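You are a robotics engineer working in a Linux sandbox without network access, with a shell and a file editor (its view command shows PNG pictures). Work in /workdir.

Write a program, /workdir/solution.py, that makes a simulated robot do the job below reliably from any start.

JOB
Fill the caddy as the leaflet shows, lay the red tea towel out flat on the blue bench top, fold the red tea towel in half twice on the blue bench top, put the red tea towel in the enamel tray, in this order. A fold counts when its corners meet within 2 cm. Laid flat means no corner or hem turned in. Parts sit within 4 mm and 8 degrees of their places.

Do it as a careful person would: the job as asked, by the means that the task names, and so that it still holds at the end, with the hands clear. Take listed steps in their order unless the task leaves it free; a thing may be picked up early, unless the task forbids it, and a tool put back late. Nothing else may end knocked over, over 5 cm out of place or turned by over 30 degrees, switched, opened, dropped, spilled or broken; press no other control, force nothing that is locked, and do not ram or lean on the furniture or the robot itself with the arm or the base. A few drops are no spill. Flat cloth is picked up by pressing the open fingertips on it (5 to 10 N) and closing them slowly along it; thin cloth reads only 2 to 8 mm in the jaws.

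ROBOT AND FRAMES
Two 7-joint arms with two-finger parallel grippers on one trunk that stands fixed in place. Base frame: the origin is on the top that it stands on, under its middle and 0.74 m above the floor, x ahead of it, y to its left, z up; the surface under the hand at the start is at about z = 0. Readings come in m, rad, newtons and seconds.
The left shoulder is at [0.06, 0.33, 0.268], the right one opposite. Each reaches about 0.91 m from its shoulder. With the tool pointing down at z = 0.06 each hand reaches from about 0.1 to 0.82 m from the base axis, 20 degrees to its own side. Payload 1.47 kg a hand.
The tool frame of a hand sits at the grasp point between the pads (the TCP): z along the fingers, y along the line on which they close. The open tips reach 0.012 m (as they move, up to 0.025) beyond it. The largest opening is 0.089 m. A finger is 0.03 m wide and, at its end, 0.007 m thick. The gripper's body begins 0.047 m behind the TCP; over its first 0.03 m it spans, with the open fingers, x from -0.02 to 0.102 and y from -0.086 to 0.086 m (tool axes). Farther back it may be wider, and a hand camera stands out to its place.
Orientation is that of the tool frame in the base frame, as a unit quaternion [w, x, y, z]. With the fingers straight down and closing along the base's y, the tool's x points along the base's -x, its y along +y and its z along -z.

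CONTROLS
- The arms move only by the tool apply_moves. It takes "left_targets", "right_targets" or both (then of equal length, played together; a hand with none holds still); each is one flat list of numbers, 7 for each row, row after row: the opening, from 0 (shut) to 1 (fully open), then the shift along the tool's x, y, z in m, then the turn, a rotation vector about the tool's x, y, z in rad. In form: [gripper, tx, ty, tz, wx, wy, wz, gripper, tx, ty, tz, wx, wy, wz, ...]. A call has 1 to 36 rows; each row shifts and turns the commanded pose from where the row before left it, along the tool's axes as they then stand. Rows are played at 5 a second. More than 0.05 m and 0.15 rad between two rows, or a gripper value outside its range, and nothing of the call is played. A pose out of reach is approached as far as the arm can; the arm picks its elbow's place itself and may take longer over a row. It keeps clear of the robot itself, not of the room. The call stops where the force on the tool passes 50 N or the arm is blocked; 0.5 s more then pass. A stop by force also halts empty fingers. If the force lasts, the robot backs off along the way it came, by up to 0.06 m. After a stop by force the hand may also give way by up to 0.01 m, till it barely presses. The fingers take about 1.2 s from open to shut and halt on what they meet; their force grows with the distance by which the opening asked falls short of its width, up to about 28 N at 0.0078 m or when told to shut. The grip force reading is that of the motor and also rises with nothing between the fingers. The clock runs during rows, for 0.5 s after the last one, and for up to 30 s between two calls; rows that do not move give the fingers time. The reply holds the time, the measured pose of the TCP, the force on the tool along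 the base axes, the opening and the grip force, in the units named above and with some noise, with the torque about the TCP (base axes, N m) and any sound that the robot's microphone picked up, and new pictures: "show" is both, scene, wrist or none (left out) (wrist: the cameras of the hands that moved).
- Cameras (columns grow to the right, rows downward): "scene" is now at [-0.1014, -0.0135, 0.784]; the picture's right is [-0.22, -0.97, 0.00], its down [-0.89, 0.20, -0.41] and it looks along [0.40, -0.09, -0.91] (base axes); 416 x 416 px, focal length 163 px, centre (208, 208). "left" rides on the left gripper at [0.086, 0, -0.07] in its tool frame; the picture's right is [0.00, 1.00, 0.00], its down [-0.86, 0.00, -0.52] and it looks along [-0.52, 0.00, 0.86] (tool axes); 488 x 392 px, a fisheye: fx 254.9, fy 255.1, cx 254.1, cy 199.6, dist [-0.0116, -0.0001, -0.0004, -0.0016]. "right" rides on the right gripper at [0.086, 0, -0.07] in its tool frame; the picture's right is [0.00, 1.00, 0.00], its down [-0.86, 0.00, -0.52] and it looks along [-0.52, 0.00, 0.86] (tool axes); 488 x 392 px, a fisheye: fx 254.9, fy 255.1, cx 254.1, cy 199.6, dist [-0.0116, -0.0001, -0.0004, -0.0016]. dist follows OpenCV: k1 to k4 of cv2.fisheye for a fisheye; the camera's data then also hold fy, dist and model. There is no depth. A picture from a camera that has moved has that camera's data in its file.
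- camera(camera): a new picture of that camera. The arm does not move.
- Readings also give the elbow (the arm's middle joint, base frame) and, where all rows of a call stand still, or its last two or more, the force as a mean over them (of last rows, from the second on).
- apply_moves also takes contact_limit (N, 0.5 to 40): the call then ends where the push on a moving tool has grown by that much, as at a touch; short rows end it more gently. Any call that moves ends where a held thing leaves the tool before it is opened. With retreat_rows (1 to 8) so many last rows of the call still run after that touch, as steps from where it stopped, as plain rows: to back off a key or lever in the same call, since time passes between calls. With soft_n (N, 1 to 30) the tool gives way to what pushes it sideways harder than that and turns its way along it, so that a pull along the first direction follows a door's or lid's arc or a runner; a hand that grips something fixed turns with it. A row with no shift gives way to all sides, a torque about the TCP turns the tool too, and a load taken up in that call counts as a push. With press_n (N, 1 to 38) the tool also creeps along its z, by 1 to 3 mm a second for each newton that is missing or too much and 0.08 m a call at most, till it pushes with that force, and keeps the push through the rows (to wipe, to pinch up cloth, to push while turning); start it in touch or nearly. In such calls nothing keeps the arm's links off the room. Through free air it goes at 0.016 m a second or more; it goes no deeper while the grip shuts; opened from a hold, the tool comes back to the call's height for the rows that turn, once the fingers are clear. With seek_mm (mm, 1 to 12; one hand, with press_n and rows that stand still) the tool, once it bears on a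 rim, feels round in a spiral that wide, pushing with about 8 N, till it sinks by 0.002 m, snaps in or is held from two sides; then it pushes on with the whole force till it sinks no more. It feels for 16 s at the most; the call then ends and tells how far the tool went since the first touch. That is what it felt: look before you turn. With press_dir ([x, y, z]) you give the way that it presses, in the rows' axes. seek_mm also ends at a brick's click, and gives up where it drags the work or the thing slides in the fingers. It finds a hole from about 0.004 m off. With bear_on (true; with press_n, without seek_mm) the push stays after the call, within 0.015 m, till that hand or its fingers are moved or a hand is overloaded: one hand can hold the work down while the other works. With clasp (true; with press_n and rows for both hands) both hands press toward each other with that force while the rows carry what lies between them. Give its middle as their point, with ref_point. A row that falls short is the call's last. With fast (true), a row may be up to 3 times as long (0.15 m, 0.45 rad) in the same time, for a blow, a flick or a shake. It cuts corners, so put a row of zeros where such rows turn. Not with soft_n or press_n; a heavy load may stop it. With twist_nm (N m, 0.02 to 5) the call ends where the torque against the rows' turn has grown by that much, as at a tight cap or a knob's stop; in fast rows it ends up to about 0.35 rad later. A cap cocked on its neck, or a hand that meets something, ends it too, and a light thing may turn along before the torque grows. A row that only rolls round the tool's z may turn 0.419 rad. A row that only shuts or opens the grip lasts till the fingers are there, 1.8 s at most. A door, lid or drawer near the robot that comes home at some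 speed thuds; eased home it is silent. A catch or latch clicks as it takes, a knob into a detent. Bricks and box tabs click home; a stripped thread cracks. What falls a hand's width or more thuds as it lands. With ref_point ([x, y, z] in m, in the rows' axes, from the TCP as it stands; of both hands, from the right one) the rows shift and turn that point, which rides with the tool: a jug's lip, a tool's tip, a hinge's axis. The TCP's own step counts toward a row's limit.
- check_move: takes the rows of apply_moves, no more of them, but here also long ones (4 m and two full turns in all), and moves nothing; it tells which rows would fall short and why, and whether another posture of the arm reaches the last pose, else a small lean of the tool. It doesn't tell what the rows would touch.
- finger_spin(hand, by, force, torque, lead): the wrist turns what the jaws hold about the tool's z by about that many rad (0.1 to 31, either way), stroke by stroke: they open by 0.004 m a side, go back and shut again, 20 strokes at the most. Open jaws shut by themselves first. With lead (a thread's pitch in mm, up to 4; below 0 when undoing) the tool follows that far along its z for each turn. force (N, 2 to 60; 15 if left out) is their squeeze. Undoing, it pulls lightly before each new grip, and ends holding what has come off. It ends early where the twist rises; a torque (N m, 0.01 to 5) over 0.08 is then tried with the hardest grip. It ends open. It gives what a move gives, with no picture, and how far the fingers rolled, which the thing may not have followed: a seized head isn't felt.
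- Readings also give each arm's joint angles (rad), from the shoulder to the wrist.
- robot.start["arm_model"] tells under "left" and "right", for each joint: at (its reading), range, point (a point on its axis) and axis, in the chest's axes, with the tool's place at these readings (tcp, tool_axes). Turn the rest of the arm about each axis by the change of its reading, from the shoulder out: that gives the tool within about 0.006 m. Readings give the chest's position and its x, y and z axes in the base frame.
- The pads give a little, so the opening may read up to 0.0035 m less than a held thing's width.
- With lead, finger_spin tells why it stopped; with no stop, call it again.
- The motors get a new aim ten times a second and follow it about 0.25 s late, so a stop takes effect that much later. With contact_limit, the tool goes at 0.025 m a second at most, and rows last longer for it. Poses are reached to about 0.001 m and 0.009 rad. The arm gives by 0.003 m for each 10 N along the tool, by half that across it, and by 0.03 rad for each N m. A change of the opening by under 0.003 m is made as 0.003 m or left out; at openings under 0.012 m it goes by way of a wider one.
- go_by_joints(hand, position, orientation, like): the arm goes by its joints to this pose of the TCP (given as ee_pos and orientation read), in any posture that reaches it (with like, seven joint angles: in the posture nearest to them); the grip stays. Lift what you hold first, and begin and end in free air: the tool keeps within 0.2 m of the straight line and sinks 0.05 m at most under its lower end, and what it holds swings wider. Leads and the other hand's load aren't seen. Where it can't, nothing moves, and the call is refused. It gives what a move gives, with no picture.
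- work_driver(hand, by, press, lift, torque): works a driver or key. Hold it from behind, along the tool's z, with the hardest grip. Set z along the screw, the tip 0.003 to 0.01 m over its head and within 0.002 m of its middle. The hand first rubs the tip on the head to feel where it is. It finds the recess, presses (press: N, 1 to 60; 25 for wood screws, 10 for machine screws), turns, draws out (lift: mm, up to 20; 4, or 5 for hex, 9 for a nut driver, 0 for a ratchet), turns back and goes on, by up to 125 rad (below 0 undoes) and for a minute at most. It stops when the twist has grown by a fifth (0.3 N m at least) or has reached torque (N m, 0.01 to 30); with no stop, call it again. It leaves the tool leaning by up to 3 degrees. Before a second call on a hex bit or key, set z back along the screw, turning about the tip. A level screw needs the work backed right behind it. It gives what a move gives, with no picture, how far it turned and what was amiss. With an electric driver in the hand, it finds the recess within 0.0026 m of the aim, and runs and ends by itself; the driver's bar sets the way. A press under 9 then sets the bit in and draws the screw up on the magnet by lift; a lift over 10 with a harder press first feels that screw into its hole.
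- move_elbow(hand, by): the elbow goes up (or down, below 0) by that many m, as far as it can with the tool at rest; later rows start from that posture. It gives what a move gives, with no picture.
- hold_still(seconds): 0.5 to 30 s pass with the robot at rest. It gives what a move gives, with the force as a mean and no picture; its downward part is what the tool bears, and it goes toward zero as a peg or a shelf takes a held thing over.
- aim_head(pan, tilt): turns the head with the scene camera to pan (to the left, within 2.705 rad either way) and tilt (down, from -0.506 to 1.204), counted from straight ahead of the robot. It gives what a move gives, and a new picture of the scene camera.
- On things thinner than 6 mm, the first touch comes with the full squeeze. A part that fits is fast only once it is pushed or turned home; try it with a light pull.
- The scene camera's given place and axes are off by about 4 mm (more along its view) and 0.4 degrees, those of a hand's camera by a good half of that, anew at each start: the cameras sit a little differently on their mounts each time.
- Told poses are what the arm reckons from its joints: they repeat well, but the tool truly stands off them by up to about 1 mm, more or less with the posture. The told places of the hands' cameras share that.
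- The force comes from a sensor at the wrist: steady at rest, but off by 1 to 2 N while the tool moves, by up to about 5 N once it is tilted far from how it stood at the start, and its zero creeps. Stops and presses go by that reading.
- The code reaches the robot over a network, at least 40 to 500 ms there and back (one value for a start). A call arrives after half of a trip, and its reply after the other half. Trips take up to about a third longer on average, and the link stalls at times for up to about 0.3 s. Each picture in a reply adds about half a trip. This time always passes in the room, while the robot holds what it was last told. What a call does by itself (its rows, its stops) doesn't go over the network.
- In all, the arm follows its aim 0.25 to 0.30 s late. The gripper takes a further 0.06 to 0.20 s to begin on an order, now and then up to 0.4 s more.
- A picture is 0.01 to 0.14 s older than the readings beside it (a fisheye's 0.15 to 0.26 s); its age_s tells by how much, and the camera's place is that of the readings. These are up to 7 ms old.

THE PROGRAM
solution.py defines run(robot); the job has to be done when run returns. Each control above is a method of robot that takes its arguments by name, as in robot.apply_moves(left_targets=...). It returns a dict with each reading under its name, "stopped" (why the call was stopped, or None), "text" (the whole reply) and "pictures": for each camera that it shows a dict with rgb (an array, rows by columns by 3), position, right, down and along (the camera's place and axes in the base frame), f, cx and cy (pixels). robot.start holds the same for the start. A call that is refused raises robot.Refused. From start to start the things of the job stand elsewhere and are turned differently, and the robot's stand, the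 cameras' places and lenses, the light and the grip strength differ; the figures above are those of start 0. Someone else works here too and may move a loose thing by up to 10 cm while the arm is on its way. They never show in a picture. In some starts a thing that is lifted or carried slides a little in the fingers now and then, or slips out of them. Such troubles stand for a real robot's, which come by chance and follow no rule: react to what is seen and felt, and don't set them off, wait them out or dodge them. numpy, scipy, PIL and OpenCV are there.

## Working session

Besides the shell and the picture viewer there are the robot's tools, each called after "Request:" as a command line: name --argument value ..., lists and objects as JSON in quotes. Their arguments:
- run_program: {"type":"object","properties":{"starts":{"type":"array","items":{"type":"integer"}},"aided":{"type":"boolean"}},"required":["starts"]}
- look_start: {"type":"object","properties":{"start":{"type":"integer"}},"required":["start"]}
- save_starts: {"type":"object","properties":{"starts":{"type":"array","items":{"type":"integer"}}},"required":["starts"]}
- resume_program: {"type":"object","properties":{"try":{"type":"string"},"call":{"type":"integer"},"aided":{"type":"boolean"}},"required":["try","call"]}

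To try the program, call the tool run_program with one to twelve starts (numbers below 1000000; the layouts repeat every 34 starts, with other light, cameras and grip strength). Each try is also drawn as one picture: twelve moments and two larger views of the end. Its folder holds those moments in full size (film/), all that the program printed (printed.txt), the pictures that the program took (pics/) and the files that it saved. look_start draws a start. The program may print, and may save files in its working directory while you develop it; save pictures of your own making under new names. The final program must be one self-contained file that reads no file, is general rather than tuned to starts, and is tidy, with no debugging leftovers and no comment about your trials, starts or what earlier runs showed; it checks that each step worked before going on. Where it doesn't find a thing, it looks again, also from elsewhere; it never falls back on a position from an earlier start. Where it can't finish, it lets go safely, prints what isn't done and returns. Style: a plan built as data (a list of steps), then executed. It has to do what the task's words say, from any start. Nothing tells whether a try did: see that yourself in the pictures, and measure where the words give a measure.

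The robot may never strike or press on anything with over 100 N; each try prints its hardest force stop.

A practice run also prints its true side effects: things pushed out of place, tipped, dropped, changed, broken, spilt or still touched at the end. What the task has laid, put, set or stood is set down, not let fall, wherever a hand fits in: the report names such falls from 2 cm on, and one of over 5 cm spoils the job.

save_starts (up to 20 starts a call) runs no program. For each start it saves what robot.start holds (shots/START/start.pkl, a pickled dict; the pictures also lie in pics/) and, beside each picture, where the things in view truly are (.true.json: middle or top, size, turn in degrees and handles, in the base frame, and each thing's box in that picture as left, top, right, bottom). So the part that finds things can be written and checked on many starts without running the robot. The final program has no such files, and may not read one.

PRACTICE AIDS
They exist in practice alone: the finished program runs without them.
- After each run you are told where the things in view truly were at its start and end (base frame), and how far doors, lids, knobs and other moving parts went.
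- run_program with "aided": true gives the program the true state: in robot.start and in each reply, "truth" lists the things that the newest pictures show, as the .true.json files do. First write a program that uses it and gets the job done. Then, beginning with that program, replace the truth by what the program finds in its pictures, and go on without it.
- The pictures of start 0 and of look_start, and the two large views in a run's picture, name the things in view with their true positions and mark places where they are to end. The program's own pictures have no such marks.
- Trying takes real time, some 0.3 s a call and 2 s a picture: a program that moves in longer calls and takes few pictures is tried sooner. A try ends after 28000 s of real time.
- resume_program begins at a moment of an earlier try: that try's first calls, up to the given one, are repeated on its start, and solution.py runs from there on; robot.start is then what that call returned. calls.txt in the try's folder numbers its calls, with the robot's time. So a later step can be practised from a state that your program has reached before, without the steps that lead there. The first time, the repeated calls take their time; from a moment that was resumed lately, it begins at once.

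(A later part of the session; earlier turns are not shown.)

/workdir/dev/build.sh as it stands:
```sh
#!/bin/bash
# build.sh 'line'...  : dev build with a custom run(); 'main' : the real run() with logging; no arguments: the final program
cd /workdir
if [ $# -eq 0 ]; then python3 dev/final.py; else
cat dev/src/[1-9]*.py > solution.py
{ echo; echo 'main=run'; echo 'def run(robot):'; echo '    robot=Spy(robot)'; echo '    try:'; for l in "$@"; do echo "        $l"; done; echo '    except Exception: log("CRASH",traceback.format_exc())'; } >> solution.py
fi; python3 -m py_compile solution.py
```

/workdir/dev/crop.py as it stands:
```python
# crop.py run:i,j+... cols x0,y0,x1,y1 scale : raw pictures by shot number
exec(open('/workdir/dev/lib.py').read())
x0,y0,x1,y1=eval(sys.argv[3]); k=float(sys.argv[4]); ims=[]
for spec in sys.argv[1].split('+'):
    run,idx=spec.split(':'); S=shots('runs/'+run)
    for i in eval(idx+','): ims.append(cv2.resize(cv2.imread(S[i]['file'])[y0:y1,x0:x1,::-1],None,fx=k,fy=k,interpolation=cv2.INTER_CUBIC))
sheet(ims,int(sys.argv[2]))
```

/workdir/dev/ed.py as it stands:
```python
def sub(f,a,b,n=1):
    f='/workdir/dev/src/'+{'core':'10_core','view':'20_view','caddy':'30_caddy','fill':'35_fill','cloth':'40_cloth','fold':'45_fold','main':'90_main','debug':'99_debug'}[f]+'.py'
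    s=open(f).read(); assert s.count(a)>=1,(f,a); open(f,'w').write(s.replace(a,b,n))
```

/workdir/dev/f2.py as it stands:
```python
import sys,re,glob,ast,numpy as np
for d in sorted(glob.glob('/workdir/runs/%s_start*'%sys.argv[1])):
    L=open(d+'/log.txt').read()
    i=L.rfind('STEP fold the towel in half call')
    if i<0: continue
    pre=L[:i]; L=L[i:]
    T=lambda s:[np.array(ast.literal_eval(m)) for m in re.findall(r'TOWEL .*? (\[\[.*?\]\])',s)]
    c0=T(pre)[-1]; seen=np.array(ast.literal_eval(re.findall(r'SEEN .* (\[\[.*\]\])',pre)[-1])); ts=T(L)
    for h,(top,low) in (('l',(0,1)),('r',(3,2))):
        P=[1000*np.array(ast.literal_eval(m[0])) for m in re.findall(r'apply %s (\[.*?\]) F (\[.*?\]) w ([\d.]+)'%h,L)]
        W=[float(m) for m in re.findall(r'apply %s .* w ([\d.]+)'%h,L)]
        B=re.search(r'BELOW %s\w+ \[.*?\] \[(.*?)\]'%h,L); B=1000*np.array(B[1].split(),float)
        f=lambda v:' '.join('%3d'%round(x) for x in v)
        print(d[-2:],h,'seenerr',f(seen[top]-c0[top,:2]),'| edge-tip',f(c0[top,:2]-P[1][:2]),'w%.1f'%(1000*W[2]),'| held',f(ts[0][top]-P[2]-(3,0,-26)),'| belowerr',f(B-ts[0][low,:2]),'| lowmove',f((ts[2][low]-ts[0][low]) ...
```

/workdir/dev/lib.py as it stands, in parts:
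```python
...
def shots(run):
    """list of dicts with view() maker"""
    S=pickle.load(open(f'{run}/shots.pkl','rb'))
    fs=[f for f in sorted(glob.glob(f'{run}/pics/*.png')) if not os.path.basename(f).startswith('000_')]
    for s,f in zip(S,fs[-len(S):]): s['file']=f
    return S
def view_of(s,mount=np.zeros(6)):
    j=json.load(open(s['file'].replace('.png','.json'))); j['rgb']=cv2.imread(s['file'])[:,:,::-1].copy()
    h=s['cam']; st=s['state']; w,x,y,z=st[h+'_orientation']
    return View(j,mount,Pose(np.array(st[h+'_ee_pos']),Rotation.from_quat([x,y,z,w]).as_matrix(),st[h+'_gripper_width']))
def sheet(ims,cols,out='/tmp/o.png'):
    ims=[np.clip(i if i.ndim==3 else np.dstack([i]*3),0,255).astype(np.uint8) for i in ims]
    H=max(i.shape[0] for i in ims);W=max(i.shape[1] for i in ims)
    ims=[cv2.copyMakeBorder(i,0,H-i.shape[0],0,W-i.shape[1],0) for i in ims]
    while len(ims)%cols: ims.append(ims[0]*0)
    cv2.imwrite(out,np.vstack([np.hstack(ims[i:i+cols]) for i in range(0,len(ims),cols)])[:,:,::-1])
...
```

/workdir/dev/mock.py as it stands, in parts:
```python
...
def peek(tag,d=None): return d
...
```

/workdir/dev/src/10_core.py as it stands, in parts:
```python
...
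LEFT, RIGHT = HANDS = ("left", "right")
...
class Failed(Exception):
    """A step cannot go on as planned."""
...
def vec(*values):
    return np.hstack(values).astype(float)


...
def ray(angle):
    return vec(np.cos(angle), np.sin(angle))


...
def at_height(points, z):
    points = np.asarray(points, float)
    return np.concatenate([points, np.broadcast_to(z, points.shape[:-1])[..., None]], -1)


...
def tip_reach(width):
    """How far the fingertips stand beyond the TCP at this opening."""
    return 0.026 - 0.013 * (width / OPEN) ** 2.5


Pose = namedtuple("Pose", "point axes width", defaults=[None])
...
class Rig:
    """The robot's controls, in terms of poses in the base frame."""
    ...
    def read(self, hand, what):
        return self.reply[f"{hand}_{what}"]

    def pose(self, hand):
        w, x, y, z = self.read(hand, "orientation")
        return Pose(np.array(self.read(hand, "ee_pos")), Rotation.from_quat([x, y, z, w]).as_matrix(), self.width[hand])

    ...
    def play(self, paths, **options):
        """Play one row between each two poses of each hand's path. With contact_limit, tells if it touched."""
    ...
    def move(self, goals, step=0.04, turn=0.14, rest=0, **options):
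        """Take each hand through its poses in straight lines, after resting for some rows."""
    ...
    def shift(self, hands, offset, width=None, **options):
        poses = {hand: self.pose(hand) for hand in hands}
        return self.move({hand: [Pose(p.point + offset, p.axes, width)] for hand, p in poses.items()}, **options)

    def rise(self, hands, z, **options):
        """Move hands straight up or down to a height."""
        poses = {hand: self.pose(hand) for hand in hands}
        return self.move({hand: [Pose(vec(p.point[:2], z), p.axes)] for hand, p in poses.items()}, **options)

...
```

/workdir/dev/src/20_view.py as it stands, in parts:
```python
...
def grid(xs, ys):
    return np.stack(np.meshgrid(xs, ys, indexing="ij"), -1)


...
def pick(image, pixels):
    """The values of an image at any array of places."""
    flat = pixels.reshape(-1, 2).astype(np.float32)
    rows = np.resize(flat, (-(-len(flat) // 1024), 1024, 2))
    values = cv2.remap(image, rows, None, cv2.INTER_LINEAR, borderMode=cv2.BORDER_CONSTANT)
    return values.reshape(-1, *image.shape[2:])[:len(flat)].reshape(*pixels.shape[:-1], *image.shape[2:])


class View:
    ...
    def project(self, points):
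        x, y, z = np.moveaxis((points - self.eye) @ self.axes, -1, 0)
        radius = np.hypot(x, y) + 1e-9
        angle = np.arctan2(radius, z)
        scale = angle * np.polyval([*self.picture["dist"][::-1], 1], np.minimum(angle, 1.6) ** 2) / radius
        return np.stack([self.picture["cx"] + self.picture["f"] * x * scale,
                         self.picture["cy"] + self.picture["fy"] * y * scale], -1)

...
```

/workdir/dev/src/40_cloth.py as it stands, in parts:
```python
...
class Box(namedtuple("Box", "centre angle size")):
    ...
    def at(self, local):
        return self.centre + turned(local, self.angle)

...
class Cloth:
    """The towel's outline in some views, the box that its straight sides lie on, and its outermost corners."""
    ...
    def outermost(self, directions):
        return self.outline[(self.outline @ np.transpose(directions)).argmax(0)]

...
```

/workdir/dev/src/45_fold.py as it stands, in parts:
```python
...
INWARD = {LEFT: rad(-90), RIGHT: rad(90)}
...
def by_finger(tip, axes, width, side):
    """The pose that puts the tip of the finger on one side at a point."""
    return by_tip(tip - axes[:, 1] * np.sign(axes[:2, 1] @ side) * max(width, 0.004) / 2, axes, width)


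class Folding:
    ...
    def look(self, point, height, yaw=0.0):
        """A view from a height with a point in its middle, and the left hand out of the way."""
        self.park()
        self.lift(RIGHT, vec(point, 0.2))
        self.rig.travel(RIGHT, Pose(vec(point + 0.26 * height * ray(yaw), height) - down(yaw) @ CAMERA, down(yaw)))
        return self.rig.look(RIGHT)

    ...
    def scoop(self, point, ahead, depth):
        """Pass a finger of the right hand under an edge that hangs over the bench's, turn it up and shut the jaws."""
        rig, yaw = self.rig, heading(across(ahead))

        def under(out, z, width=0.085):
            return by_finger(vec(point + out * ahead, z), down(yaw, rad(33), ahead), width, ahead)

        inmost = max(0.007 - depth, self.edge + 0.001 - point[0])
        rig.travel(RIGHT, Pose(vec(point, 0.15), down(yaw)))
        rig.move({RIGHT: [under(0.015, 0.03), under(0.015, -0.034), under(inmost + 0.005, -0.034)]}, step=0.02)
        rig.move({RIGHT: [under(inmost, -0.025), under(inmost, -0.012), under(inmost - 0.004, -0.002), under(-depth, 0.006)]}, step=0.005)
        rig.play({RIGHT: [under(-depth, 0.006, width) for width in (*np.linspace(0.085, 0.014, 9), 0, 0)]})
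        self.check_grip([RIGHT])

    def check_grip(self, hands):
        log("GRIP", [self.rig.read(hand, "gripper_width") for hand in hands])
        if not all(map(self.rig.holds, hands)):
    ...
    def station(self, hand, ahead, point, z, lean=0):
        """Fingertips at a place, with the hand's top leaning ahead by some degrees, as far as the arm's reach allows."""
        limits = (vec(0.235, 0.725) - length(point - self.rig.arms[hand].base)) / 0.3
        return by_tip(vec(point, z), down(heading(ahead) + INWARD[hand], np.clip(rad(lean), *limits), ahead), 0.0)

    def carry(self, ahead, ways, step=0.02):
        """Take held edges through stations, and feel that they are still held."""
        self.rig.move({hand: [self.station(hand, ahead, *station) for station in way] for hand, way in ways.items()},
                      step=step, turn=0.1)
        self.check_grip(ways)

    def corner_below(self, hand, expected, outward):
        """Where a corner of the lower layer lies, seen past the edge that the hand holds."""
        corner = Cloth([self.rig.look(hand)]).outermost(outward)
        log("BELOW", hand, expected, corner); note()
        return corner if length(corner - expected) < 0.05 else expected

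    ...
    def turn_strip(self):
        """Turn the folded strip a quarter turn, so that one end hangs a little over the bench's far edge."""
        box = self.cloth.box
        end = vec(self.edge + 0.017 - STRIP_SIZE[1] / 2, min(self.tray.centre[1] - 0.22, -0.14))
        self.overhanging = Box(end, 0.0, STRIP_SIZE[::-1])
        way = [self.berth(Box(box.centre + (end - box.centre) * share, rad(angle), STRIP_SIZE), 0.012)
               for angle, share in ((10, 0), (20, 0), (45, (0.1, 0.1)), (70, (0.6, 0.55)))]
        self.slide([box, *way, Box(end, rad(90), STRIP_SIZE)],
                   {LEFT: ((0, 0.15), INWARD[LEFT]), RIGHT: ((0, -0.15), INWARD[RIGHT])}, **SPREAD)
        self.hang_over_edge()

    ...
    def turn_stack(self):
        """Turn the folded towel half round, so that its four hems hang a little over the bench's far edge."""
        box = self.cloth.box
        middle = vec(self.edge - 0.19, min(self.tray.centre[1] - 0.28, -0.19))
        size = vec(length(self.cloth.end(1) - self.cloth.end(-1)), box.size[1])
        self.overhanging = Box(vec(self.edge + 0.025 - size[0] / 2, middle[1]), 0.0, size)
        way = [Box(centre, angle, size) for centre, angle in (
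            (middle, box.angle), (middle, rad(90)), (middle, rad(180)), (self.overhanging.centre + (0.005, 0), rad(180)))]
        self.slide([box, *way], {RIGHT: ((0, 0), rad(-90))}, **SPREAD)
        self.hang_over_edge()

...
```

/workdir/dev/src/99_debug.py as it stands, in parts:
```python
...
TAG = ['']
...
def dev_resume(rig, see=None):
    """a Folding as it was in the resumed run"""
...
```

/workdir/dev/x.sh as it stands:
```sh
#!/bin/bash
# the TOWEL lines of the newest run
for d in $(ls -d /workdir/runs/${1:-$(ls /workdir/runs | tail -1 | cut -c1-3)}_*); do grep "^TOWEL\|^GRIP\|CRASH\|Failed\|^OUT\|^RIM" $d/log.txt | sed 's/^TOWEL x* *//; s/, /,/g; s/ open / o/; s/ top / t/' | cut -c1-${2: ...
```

```bash
cd /workdir; python3 dev/f2.py 074 2>&1 | cut -c1-170
```

```text
12 l seenerr  -6   0 | edge-tip  37  15 w3.2 | held   1   9   4 | belowerr   3  -2 | lowmove   0  -2 | unhand -47   9  15 | pat -47   9  15
12 r seenerr  -6   6 | edge-tip  35 -21 w2.9 | held  -1  -3  19 | belowerr  -6  -6 | lowmove  -6  -2 | unhand -29 -11  10 | pat -32 -16   4
16 l seenerr   0   1 | edge-tip  30  16 w2.4 | held  -1  11  15 | belowerr   4  -2 | lowmove   0  -2 | unhand -42  16   8 | pat -48  16   5
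16 r seenerr  -3   4 | edge-tip  32 -19 w2.4 | held   0 -15   2 | belowerr   2   3 | lowmove   1   1 | unhand -32 -15  18 | pat -40 -15  14
t2 l seenerr  -3  -3 | edge-tip  34  21 w2.8 | held   0  13   1 | belowerr  -2  -2 | lowmove   1  -3 | unhand -47  11  16 | pat -54   9   9
t2 r seenerr  -5   1 | edge-tip  35 -17 w2.0 | held  -4  -6  29 | belowerr   1   2 | lowmove  -3   0 | unhand -38 -14   3 | pat -39 -14   2
24 l seenerr  -4  -3 | edge-tip  35  19 w2.9 | held   0  16   3 | belowerr   4  -1 | lowmove   4  -3 | unhand -28  15  16 | pat -34  15  11
24 r seenerr  -5   5 | edge-tip  34 -19 w2.9 | held   0 -18   3 | belowerr  -4  -3 | lowmove  -6  -4 | unhand -30 -18  18 | pat -37 -18  14
26 l seenerr  -2  -5 | edge-tip  32  22 w2.4 | held   1  15   0 | belowerr  -1  -2 | lowmove  -2  -2 | unhand -51  11  11 | pat -55  11  10
26 r seenerr  -6   2 | edge-tip  36 -18 w3.5 | held   2 -11   1 | belowerr   1  -1 | lowmove   1   0 | unhand -34 -13  15 | pat -40 -14   5
27 l seenerr  -5  -5 | edge-tip  34  20 w2.4 | held   0  17   4 | belowerr  -3  -1 | lowmove   0  -2 | unhand -27  17  16 | pat -32  17  11
27 r seenerr  -5   3 | edge-tip  34 -18 w2.9 | held   0 -12   6 | belowerr   0   1 | lowmove  -2  -1 | unhand -33 -15  13 | pat -39 -16   5
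28 l seenerr   0  -6 | edge-tip  30  21 w7.3 | held   3  17  15 | belowerr   0  -5 | lowmove   3  -2 | unhand -36  20  12 | pat -39  18   8
28 r seenerr  -4   3 | edge-tip  34 -18 w3.3 | held   0 -16   1 | belowerr   2   2 | lowmove  -3  -1 | unhand -26 -18  19 | pat -34 -18  14
30 l seenerr  -3  -3 | edge-tip  33  20 w2.4 | held   1  16   1 | belowerr   4  -8 | lowmove   2  -5 | unhand -33  20  18 | pat -36  22  10
30 r seenerr  -4   3 | edge-tip  34 -18 w2.7 | held   0  -2   8 | belowerr  -7 -11 | lowmove -10  -5 | unhand -26   2  18 | pat -39  -5  12
31 l seenerr  -1  -6 | edge-tip  32  23 w2.4 | held   0  19   2 | belowerr   1  -3 | lowmove   1   0 | unhand -27  20  16 | pat -35  20  10
31 r seenerr  -7   1 | edge-tip  37 -15 w2.4 | held  -1 -14   1 | belowerr   1   0 | lowmove   0   0 | unhand -25 -14  18 | pat -33 -15  13
t4 l seenerr  -5  -4 | edge-tip  34  18 w2.7 | held   0  16   4 | belowerr   4  -4 | lowmove   1  -5 | unhand -37  14  17 | pat -37  14  17
t4 r seenerr  -2   6 | edge-tip  31 -22 w2.7 | held   0 -20   1 | belowerr   0  -2 | lowmove  -3  -2 | unhand -23 -19  19 | pat -32 -19  15
t6 l seenerr  -1  -6 | edge-tip  31  23 w10.3 | held   2  12  25 | belowerr  -2  -2 | lowmove  -1  -1 | unhand -30  20   3 | pat -30  20   3
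t6 r seenerr  -6   0 | edge-tip  36 -16 w3.2 | held  12  -4  -2 | belowerr  -1   4 | lowmove  -3   0 | unhand -34 -12  20 | pat -41 -14   8
t7 l seenerr  -1  -4 | edge-tip  32  21 w2.4 | held   1  22   5 | belowerr   1  -2 | lowmove   0  -4 | unhand -40  16  15 | pat -41  16  15
t7 r seenerr  -4   5 | edge-tip  34 -20 w2.4 | held   0 -18   2 | belowerr  -2  -1 | lowmove  -1  -2 | unhand -30 -18  20 | pat -39 -18  15
```

```bash
cd /workdir/dev; python3 - <<'E'
from ed import sub
sub('fold','''inmost = max(0.007 - depth, self.edge + 0.001 - point[0])''','''inmost = max(0.007 - depth, self.edge + 0.005 - point[0])''')
sub('fold','''        rig.move({RIGHT: [under(0.015, 0.03), under(0.015, -0.034), under(inmost + 0.005, -0.034)]}, step=0.02)
        rig.move({RIGHT: [under(inmost, -0.025), under(inmost, -0.012), under(inmost - 0.004, -0.002), under(-depth, 0.006)]}, step=0.005)
''','''        rig.move({RIGHT: [under(0.015, 0.03), under(0.015, -0.034), under(inmost + 0.005, -0.034)]}, step=0.02)
        if rig.move({RIGHT: [under(inmost, -0.025), under(inmost, -0.012), under(inmost - 0.002, 0.001), under(-depth, 0.007)]},
                    step=0.003, contact_limit=12):
            self.edge += 0.003
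            rig.shift([RIGHT], vec(0.03 * ahead, 0))
            raise Failed("the finger has met the bench's edge")
''')
sub('fold','''[under(-depth, 0.006, width) for''','''[under(-depth, 0.007, width) for''')
sub('fold','self.edge + 0.017 - STRIP','self.edge + 0.02 - STRIP')
sub('fold','self.edge + 0.025 - size','self.edge + 0.027 - size')
E
cat >> src/97_exp.py <<'E'

def exp3(robot):
    rig = Rig(robot); rig.width = {h: 0.0 for h in HANDS}; self = dev_resume(rig); TAG[0] = 'x'
    ahead = vec(1, 0)
    far = {h: rig.pose(h).point[:2] + (0.218, 0) for h in HANDS}
    self.carry(ahead, {h: [(far[h] - (b, 0), z, 0) for b, z in ((0.15, 0.11), (0.08, 0.08), (0.03, 0.04), (0.0, 0.015))] for h in HANDS})
    peek('taut'); rig.look(LEFT)
E
cd ..; dev/build.sh 'exp3(robot)'
```

```text
(no output)
```

Request:
resume_program --try "074_start26" --call 195 --aided true

```text
start 26: the program ran to its end; ended at 354 s after 3 calls; force stops 0; side effects: red towel is still touched; picture: runs/076_start26/film.png
truly, at the start (base frame, m): sauce caddy middle [0.511, -0.732, 0.017], turned 105.0 degrees; tomato sauce bottle middle [0.26, -0.848, 0.065], turned 163.0 degrees; mustard bottle middle [0.287, -0.609, 0.065], turned -92.0 degrees; relish bottle middle [0.287, -0.698, 0.065], turned -125.0 degrees; salt pot middle [0.285, -0.788, 0.035], turned -90.0 degrees; pepper pot middle [0.359, -0.525, 0.035], turned -151.0 degrees; herb pot middle [0.218, -0.783, 0.035], turned 45.0 degrees; red tea towel middle [0.389, -0.293, 0.003], its own corners [[0.459, -0.25, 0.002], [0.196, -0.099, 0.004], [0.379, -0.319, 0.002], [0.577, -0.49, 0.003]], 72% lying open; blue bench top top [0.24, -0.3, 0.0], turned 90.0 degrees; towel tray top [0.395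, 0.045, 0.004], turned 90.0 degrees; enamel tray middle [0.395, 0.045, 0.015], turned 90.0 degrees; leaflet middle [0.039, -0.713, 0.133], turned 80.0 degrees
truly, at the end (base frame, m): sauce caddy middle [0.511, -0.732, 0.017], turned 105.0 degrees; relish bottle middle [0.467, -0.68, 0.073], turned -125.0 degrees; herb pot middle [0.527, -0.662, 0.043], turned 44.0 degrees; red tea towel middle [0.439, -0.319, 0.003], its own corners [[0.568, -0.085, 0.014], [0.281, -0.093, 0.001], [0.298, -0.55, 0.001], [0.568, -0.528, 0.016]], 94% lying open; blue bench top top [0.24, -0.3, 0.0], turned 90.0 degrees; towel tray top [0.395, 0.045, 0.004], turned 90.0 degrees; enamel tray middle [0.395, 0.045, 0.015], turned 90.0 degrees
```

```bash
cd /workdir; dev/x.sh; grep "apply" runs/076*/log.txt | cut -c1-100; python3 dev/crop.py 076_start26:0,1 2 100,100,400,392 2
```

```text
[[354,-86,83],[258,-92,1],[268,-546,1],[353,-528,84]] o0.52 t0.1 gaps 01 126 32 120 | 03 442 12 454 02 475 13 453
GRIP [0.0024,0.0035]
taut [[568,-85,14],[281,-93,1],[298,-550,1],[568,-528,16]] o0.94 t0.033 gaps 01 287 32 271 | 03 443 12 457 02 537 13 521
  #1 apply l [0.5676, -0.1012, 0.0405] F [0.3, -0.7, 0.2] w 0.0024 27.9 t 353.3 elb [0.26 0.16 0.41]
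  #1 apply r [0.566, -0.5169, 0.0414] F [-0.1, 0.2, 0.0] w 0.0035 3.6 t 353.3 elb [ 0.23 -0.4   0.5 
```

View /tmp/o.png

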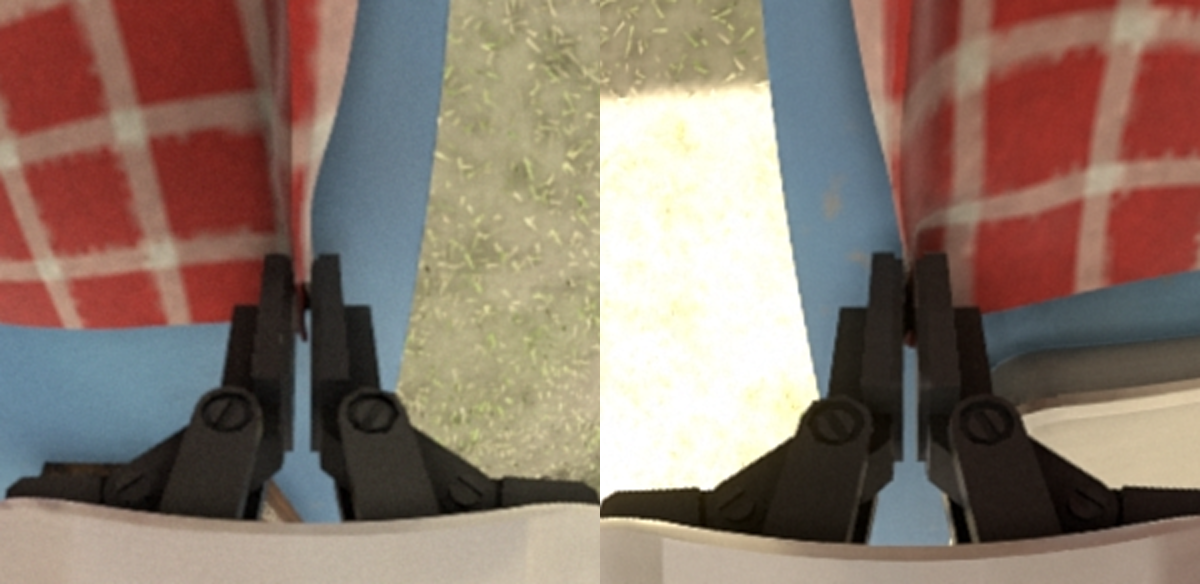

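```bash
cd /workdir; grep "pic" runs/075*/log.txt | tr '\n' ';'; python3 dev/crop.py 075_start26:0,3,5,1,2,4 3 60,60,450,392 1.3
```

```text
  #1 pic 0 left;  #2 pic 1 right;  #4 pic 2 right;  #5 pic 3 left;  #7 pic 4 right;  #8 pic 5 left;  #10 pic 6 right;  #14 pic 7 right;
```

View /tmp/o.png

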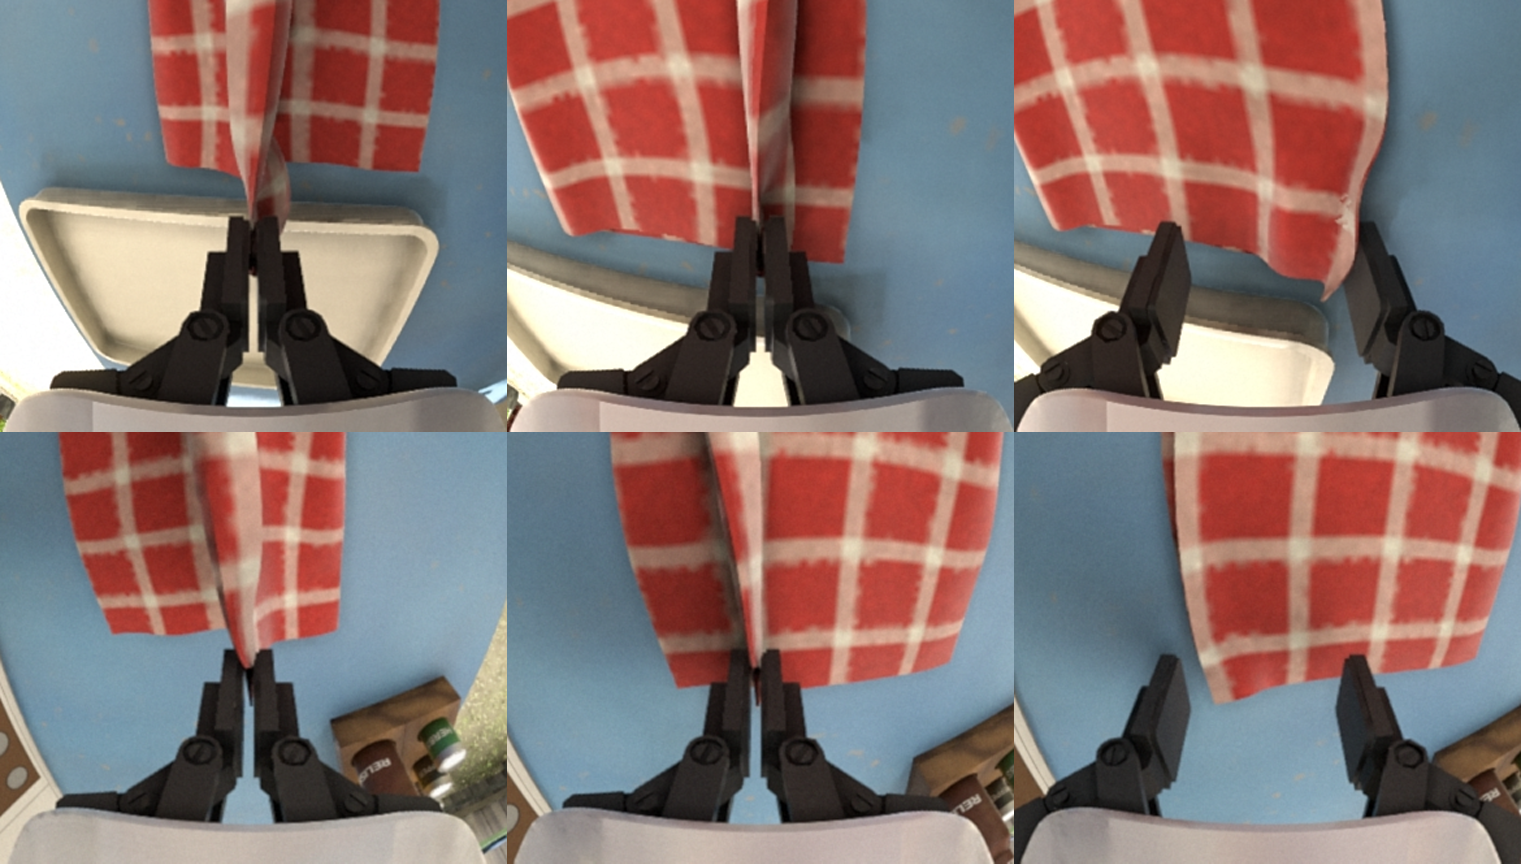

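```bash
cd /workdir/dev; cat >> src/97_exp.py <<'E'

def exp4(robot, land=((0.9, 0.052), (0.98, 0.028), (1, 0.012)), off=0.034, lean=-30, width=0.05, follow=0.0, pat=((0.032, 0.05), (0.032, 0.016), (0.01, 0.005))):
    rig = Rig(robot); rig.width = {h: 0.0 for h in HANDS}; self = dev_resume(rig); TAG[0] = 'x'
    ahead = vec(1, 0); inward = {hand: ray(INWARD[hand]) for hand in HANDS}
    far = {h: rig.pose(h).point[:2] + (0.218, 0) - 0.015 * inward[h] for h in HANDS}
    near = {hand: self.corner_below(hand, far[hand] - (0.312, 0), -ahead - 0.6 * inward[hand]) for hand in HANDS}
    def arc(hands, *stations):
        ends = {hand: np.array([far[hand] - 0.035 * ahead, near[hand] + off * ahead]) + 0.015 * inward[hand] for hand in hands}
        self.carry(ahead, {hand: [((1 - share, share) @ ends[hand], z, lean * share) for share, z in stations] for hand in hands})
    arc(HANDS, *land); peek('land'); rig.look(LEFT)
    poses = {hand: self.rig.pose(hand) for hand in HANDS}
    tips = {h: p.point + tip_reach(0) * p.axes[:, 2] for h, p in poses.items()}
    self.rig.play({h: [by_finger(tips[h] - vec(ahead, 0) * follow * w, p.axes, w, -ahead) for w in (0, 0, *np.linspace(0.013, width, 4), width)] for h, p in poses.items()})
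    peek('opened'); rig.look(LEFT)
    self.rig.move({h: [Pose(rig.pose(h).point - 0.05 * p.axes[:, 2], p.axes)] for h, p in poses.items()}, step=0.014); peek('unhand')
    spots = {hand: near[hand] + 0.015 * inward[hand] for hand in HANDS}
    self.rig.move({hand: [self.station(hand, ahead, point + out * ahead, z) for out, z in pat] for hand, point in spots.items()}, step=0.012)
    self.rig.shift(spots, 0, rest=3, press_n=6)
    self.rig.rise(spots, 0.06); peek('pat')
E
cd ..; dev/build.sh 'exp4(robot)'
```

```text
(no output)
```

Request:
resume_program --try "074_start26" --call 195 --aided true

```text
start 26: the program ran to its end; ended at 362 s after 14 calls; force stops 0; side effects: none; picture: runs/077_start26/film.png
truly, at the start (base frame, m): sauce caddy middle [0.511, -0.732, 0.017], turned 105.0 degrees; tomato sauce bottle middle [0.26, -0.848, 0.065], turned 163.0 degrees; mustard bottle middle [0.287, -0.609, 0.065], turned -92.0 degrees; relish bottle middle [0.287, -0.698, 0.065], turned -125.0 degrees; salt pot middle [0.285, -0.788, 0.035], turned -90.0 degrees; pepper pot middle [0.359, -0.525, 0.035], turned -151.0 degrees; herb pot middle [0.218, -0.783, 0.035], turned 45.0 degrees; red tea towel middle [0.389, -0.293, 0.003], its own corners [[0.459, -0.25, 0.002], [0.196, -0.099, 0.004], [0.379, -0.319, 0.002], [0.577, -0.49, 0.003]], 72% lying open; blue bench top top [0.24, -0.3, 0.0], turned 90.0 degrees; towel tray top [0.395, 0.045, 0.004], turned 90.0 degrees; enamel tray middle [0.395, 0.045, 0.015], turned 90.0 degrees; leaflet middle [0.039, -0.713, 0.133], turned 80.0 degrees
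truly, at the end (base frame, m): sauce caddy middle [0.511, -0.732, 0.017], turned 105.0 degrees; relish bottle middle [0.467, -0.68, 0.073], turned -125.0 degrees; salt pot middle [0.56, -0.785, 0.043], turned -90.0 degrees; pepper pot middle [0.542, -0.725, 0.043], turned -154.0 degrees; herb pot middle [0.527, -0.662, 0.043], turned 44.0 degrees; red tea towel middle [0.332, -0.322, 0.003], its own corners [[0.239, -0.097, 0.008], [0.257, -0.094, 0.001], [0.268, -0.546, 0.001], [0.264, -0.546, 0.004]], 52% lying open; blue bench top top [0.24, -0.3, 0.0], turned 90.0 degrees; towel tray top [0.395, 0.045, 0.004], turned 90.0 degrees; enamel tray middle [0.395, 0.045, 0.015], turned 90.0 degrees; leaflet middle [0.039, -0.713, 0.133], turned 80.0 degrees
```

```bash
cd /workdir; dev/x.sh | tail -5; python3 dev/crop.py 077_start26:3,5,2,4,6 3 60,60,450,392 1.1
```

```text
GRIP [0.0024,0.0035]
land [[292,-94,12],[256,-94,1],[271,-547,1],[306,-543,13]] o0.5 t0.028 gaps 01 37 32 37 | 03 449 12 453 02 453 13 451
opened [[292,-103,46],[256,-94,1],[269,-546,1],[332,-510,14]] o0.51 t0.046 gaps 01 58 32 73 | 03 410 12 452 02 445 13 423
unhand [[243,-97,11],[256,-93,1],[269,-546,1],[269,-546,11]] o0.52 t0.018 gaps 01 16 32 9 | 03 449 12 453 02 449 13 453
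pat [[239,-97,8],[257,-94,1],[268,-546,1],[264,-546,4]] o0.52 t0.018 gaps 01 19 32 5 | 03 449 12 452 02 449 13 452
```

View /tmp/o.png

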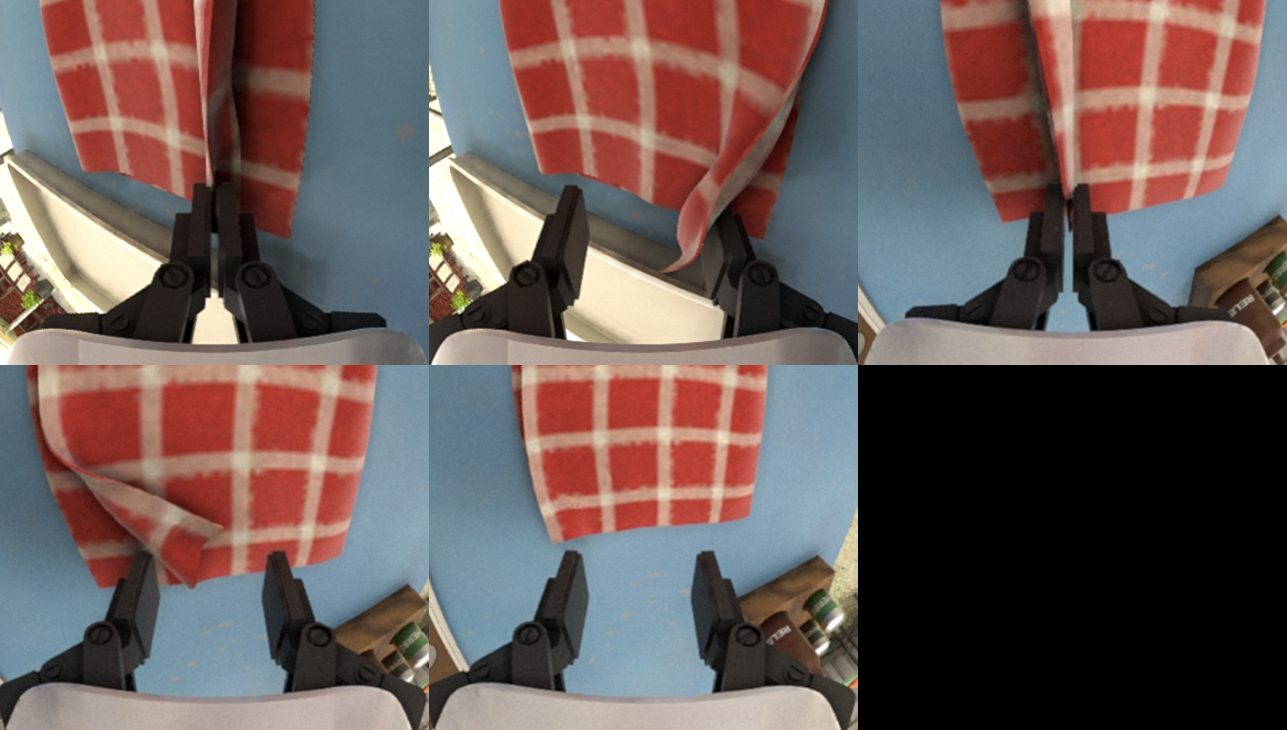

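```bash
cd /workdir; cat dev/lib.py | head -40; cat > dev/f4.py <<'E'
exec(open('/workdir/dev/lib.py').read())
import re,ast
ims=[]
for run in sys.argv[1:]:
  for d in sorted(glob.glob('/workdir/runs/%s_start*'%run)):
    S=[s for s in shots(d) if s['tag']=='fold the towel in half']
    if len(S)<3: continue
    end=np.array(S[-1]['truth']['red tea towel']['own_corners'])
    for s,(top,low) in zip(S[:2],((0,1),(3,2))):
        h=s['cam']; c=Cloth([view(s)]); inw=ray(INWARD[h]); a=vec(1,0)
        n=c.outermost(-a-0.6*inw); 
        o=c.outline; sel=np.abs((o-n)@inw-0.03)<0.015
        f=o[sel,0].max(); f2=o[np.abs((o-n)@inw-0.07)<0.015,0].max()
        tip=s['state'][h+'_ee_pos'][0]
        print(d[-2:],h[0],'W %.0f %.0f'%(1000*(f-n[0]),1000*(f2-n[0])),'tip-n %.0f'%(1000*(tip-n[0])),'err %.0f'%(1000*(end[top,0]-end[low,0])))
E
```

```text
import glob,pickle,os,sys
_src=''.join(open(f).read() for f in sorted(glob.glob('/workdir/dev/src/[1-8]*.py')))
exec(compile(_src,'solution_src','exec'))
np.set_printoptions(precision=4, suppress=True, linewidth=200)
def start_of(l): return pickle.load(open(f'/workdir/shots/{l}/start.pkl','rb'))
TR=pickle.load(open('/workdir/dev/truth.pkl','rb'))
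import json
def shots(run):
    """list of dicts with view() maker"""
    S=pickle.load(open(f'{run}/shots.pkl','rb'))
    fs=[f for f in sorted(glob.glob(f'{run}/pics/*.png')) if not os.path.basename(f).startswith('000_')]
    for s,f in zip(S,fs[-len(S):]): s['file']=f
    return S
def view_of(s,mount=np.zeros(6)):
    j=json.load(open(s['file'].replace('.png','.json'))); j['rgb']=cv2.imread(s['file'])[:,:,::-1].copy()
    h=s['cam']; st=s['state']; w,x,y,z=st[h+'_orientation']
    return View(j,mount,Pose(np.array(st[h+'_ee_pos']),Rotation.from_quat([x,y,z,w]).as_matrix(),st[h+'_gripper_width']))
def sheet(ims,cols,out='/tmp/o.png'):
    ims=[np.clip(i if i.ndim==3 else np.dstack([i]*3),0,255).astype(np.uint8) for i in ims]
    H=max(i.shape[0] for i in ims);W=max(i.shape[1] for i in ims)
    ims=[cv2.copyMakeBorder(i,0,H-i.shape[0],0,W-i.shape[1],0) for i in ims]
    while len(ims)%cols: ims.append(ims[0]*0)
    cv2.imwrite(out,np.vstack([np.hstack(ims[i:i+cols]) for i in range(0,len(ims),cols)])[:,:,::-1])
def log(*a): pass
def error(*a): pass
TAG=['']
def note(*a): pass
```

```bash
cd /workdir; sed -i "s/view(s)/view_of(s,s['mount'])/" dev/f4.py; python3 dev/f4.py 074 | sort -k2,2 -k9,9n -s; python3 - <<'E'
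exec(open('/workdir/dev/lib.py').read())
ims=[]
for st in (2,26,12,16,7,28,4,24,27,30,31,6):
    S=[s for s in shots('runs/074_start%d'%st) if s['tag']=='fold the towel in half']
    im=cv2.resize(cv2.imread(S[0]['file'])[100:300,160:360,::-1],None,fx=1.7,fy=1.7,interpolation=cv2.INTER_CUBIC); cv2.putText(im,str(st),(5,25),0,0.8,(255,255,0),2); ims.append(im)
sheet(ims,4)
E
```

```text
t2 l W 161 161 tip-n 89 err -24
26 l W 160 160 tip-n 92 err -20
12 l W 143 145 tip-n 80 err -11
16 l W 140 142 tip-n 86 err -10
28 l W 158 158 tip-n 89 err -8
t7 l W 159 159 tip-n 87 err -6
31 l W 159 159 tip-n 91 err -2
27 l W 163 163 tip-n 91 err -1
30 l W 155 155 tip-n 85 err -1
t4 l W 157 156 tip-n 79 err -1
24 l W 158 157 tip-n 85 err 0
t6 l W 161 161 tip-n 91 err 1
26 r W 151 150 tip-n 79 err -5
27 r W 150 151 tip-n 82 err -3
16 r W 153 154 tip-n 87 err -2
t6 r W 153 153 tip-n 78 err -2
t7 r W 158 159 tip-n 86 err -2
t2 r W 154 153 tip-n 80 err -1
24 r W 157 156 tip-n 84 err -1
30 r W 160 161 tip-n 84 err 1
31 r W 165 165 tip-n 88 err 4
12 r W 163 161 tip-n 88 err 5
28 r W 166 167 tip-n 87 err 5
t4 r W 165 164 tip-n 91 err 7
```

View /tmp/o.png

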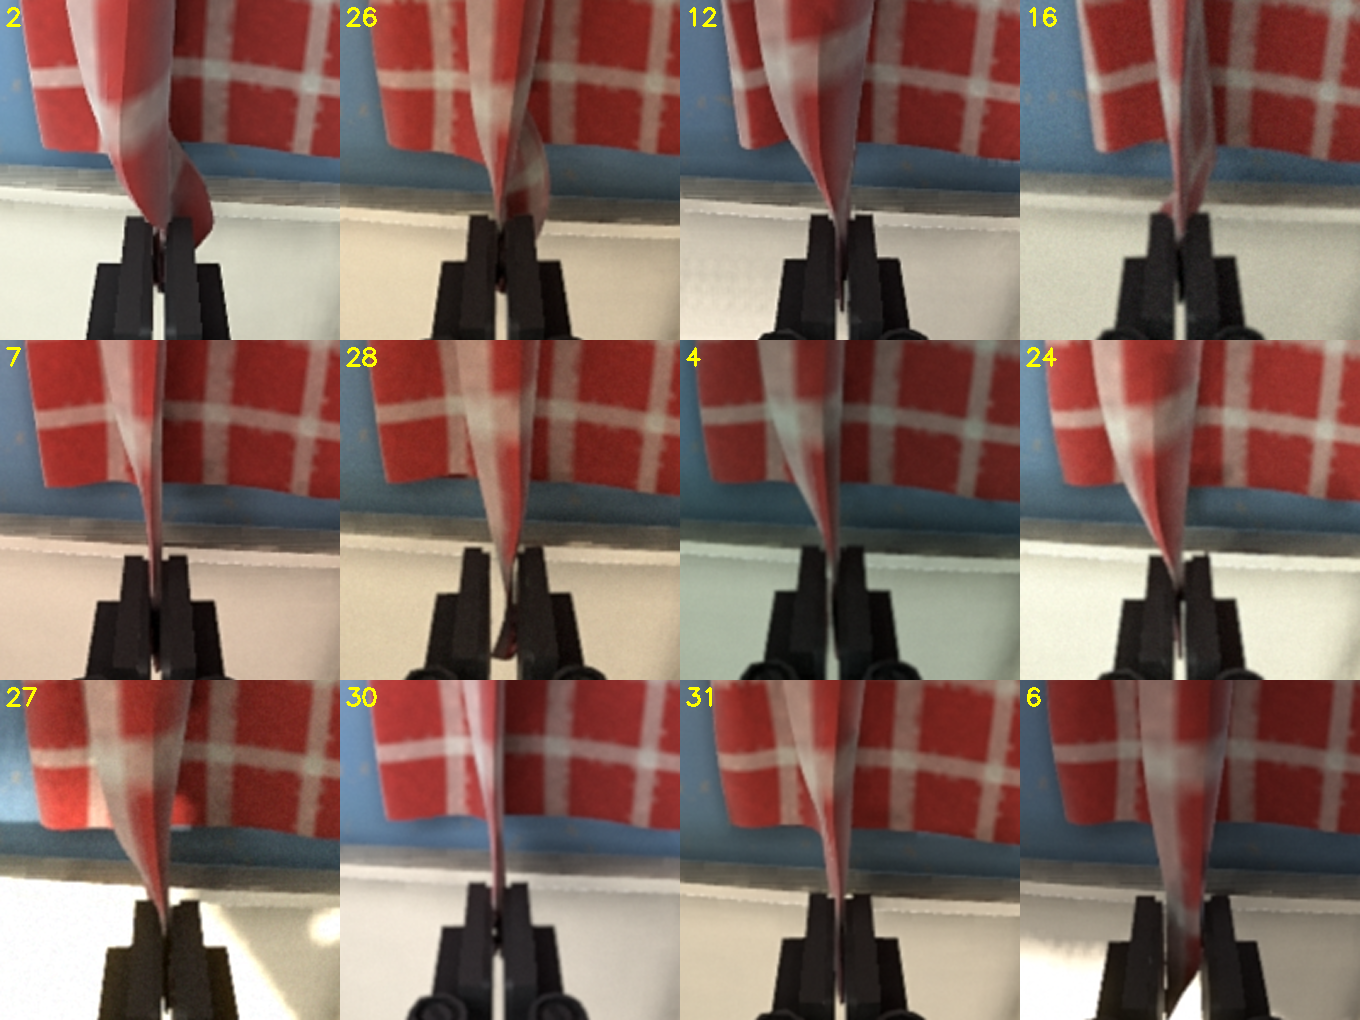

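```bash
cd /workdir; python3 - <<'E'
exec(open('/workdir/dev/lib.py').read())
for d in ('075_start26','077_start26'):
    S=shots('runs/'+d)
    for s in S[2:4]:
        h=s['cam']; c=Cloth([view_of(s,s['mount'])]); inw=ray(INWARD[h]); a=vec(1,0)
        n=c.outermost(-a-0.6*inw); o=c.raised_outline
        print(d,h,n,[round(1000*(o[np.abs((o-n)@inw-k)<0.008,0].max()-n[0])) for k in (0.0,0.015,0.03,0.045,0.06,0.09)])
E
```

```text
075_start26 right [ 0.269 -0.536] [136, 136, 136, 137, 138, 136]
075_start26 left [ 0.256 -0.103] [135, 136, 138, 140, 141, 148]
077_start26 right [ 0.269 -0.532] [132, 134, 135, 136, 137, 137]
077_start26 left [ 0.255 -0.11 ] [140, 141, 144, 147, 150, 153]
```

```bash
cd /workdir; python3 - <<'E'
exec(open('/workdir/dev/lib.py').read())
ims=[]
S=shots('runs/075_start26')
for i in (3,5,2,4):
    s=S[i]; v=view_of(s,s['mount']); h=s['cam']
    y0=-0.2 if h=='left' else -0.58
    g=grid(np.arange(0.46,0.22,-0.0005),np.arange(y0+0.14,y0,-0.0005))
    im=pick(v.rgb,v.project(at_height(g,0.003))).clip(0,255).astype(np.uint8).copy()
    for x in np.arange(0.24,0.46,0.02):
        r=int((0.46-x)/0.0005); cv2.line(im,(0,r),(280,r),(0,255,0),1); cv2.putText(im,'%d'%round(1000*x),(0,r-2),0,0.4,(255,255,0),1)
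    ims.append(im); print(v.eye)
sheet(ims,4)
E
```

```text
[ 0.2732 -0.195   0.1071]
[ 0.2588 -0.1959  0.106 ]
[ 0.2886 -0.4484  0.1114]
[ 0.2736 -0.4486  0.111 ]
```

View /tmp/o.png

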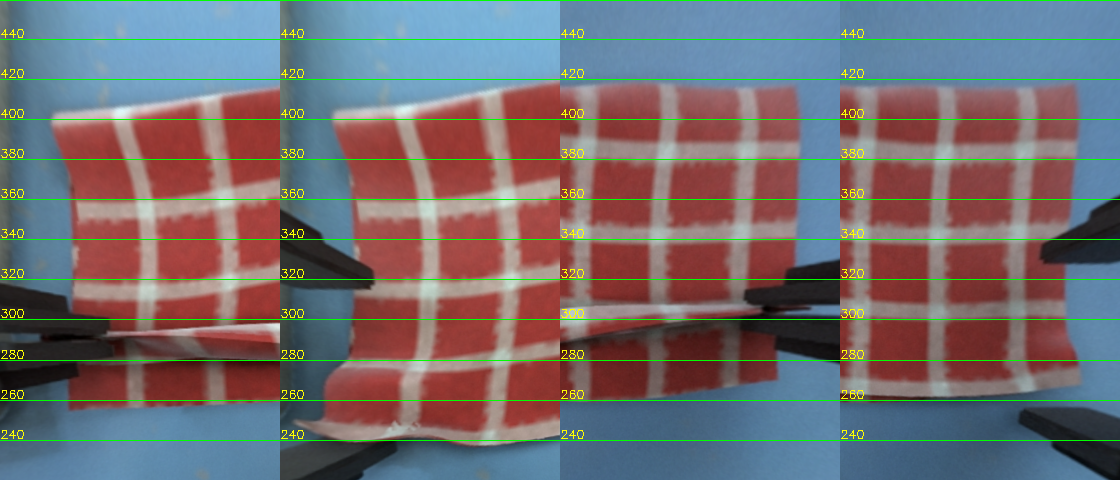

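```bash
cd /workdir/dev; python3 - <<'E'
from ed import sub
sub('cloth','''Flap = namedtuple''','''STRIPES = 0.039         # pitch of the towel's white stripes; the first ones run along its hems
Flap = namedtuple''')
sub('cloth','''def find_tray(views):''','''def overlap(view, corner, ahead, inward):
    """How far an upper layer reaches past the lower one's corner, told by its stripes while its hem is still held."""
    xs = np.arange(1.4, 2.4, 0.02) * STRIPES
    points = corner + xs[:, None, None] * ahead + np.arange(0.008, 0.04, 0.002)[:, None] * inward
    red = np.median(view.at(view.tone[..., 0].copy(), at_height(points, 0.008))[0], axis=1)
    return 0.007 + np.angle(-red @ np.exp(-2j * np.pi * (xs + 0.007) / STRIPES)) / (2 * np.pi) * STRIPES


def find_tray(views):''')
E
cd ..; python3 - <<'E'
exec(open('/workdir/dev/lib.py').read())
for d in ('075_start26','077_start26'):
    S=shots('runs/'+d)
    for s in S[2:4]:
        h=s['cam']; v=view_of(s,s['mount']); c=Cloth([v]); inw=ray(INWARD[h]); a=vec(1,0)
        n=c.outermost(-a-0.6*inw); t=np.array(s['truth']['red tea towel']['own_corners'])[1 if h==LEFT else 2]
        print(d,h,n,t,overlap(v,n,a,inw),overlap(v,t[:2],a,inw))
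E
```

```text
075_start26 right [ 0.269 -0.536] [ 0.269 -0.546  0.001] 0.0052880390842869615 0.004228088793153474
075_start26 left [ 0.256 -0.103] [ 0.256 -0.093  0.001] 0.022261406524444204 0.022172931660830095
077_start26 right [ 0.269 -0.532] [ 0.271 -0.547  0.001] 0.004552097531267714 0.005150406491420545
077_start26 left [ 0.255 -0.11 ] [ 0.256 -0.094  0.001] 0.01984925468550716 0.02124843821420616
```

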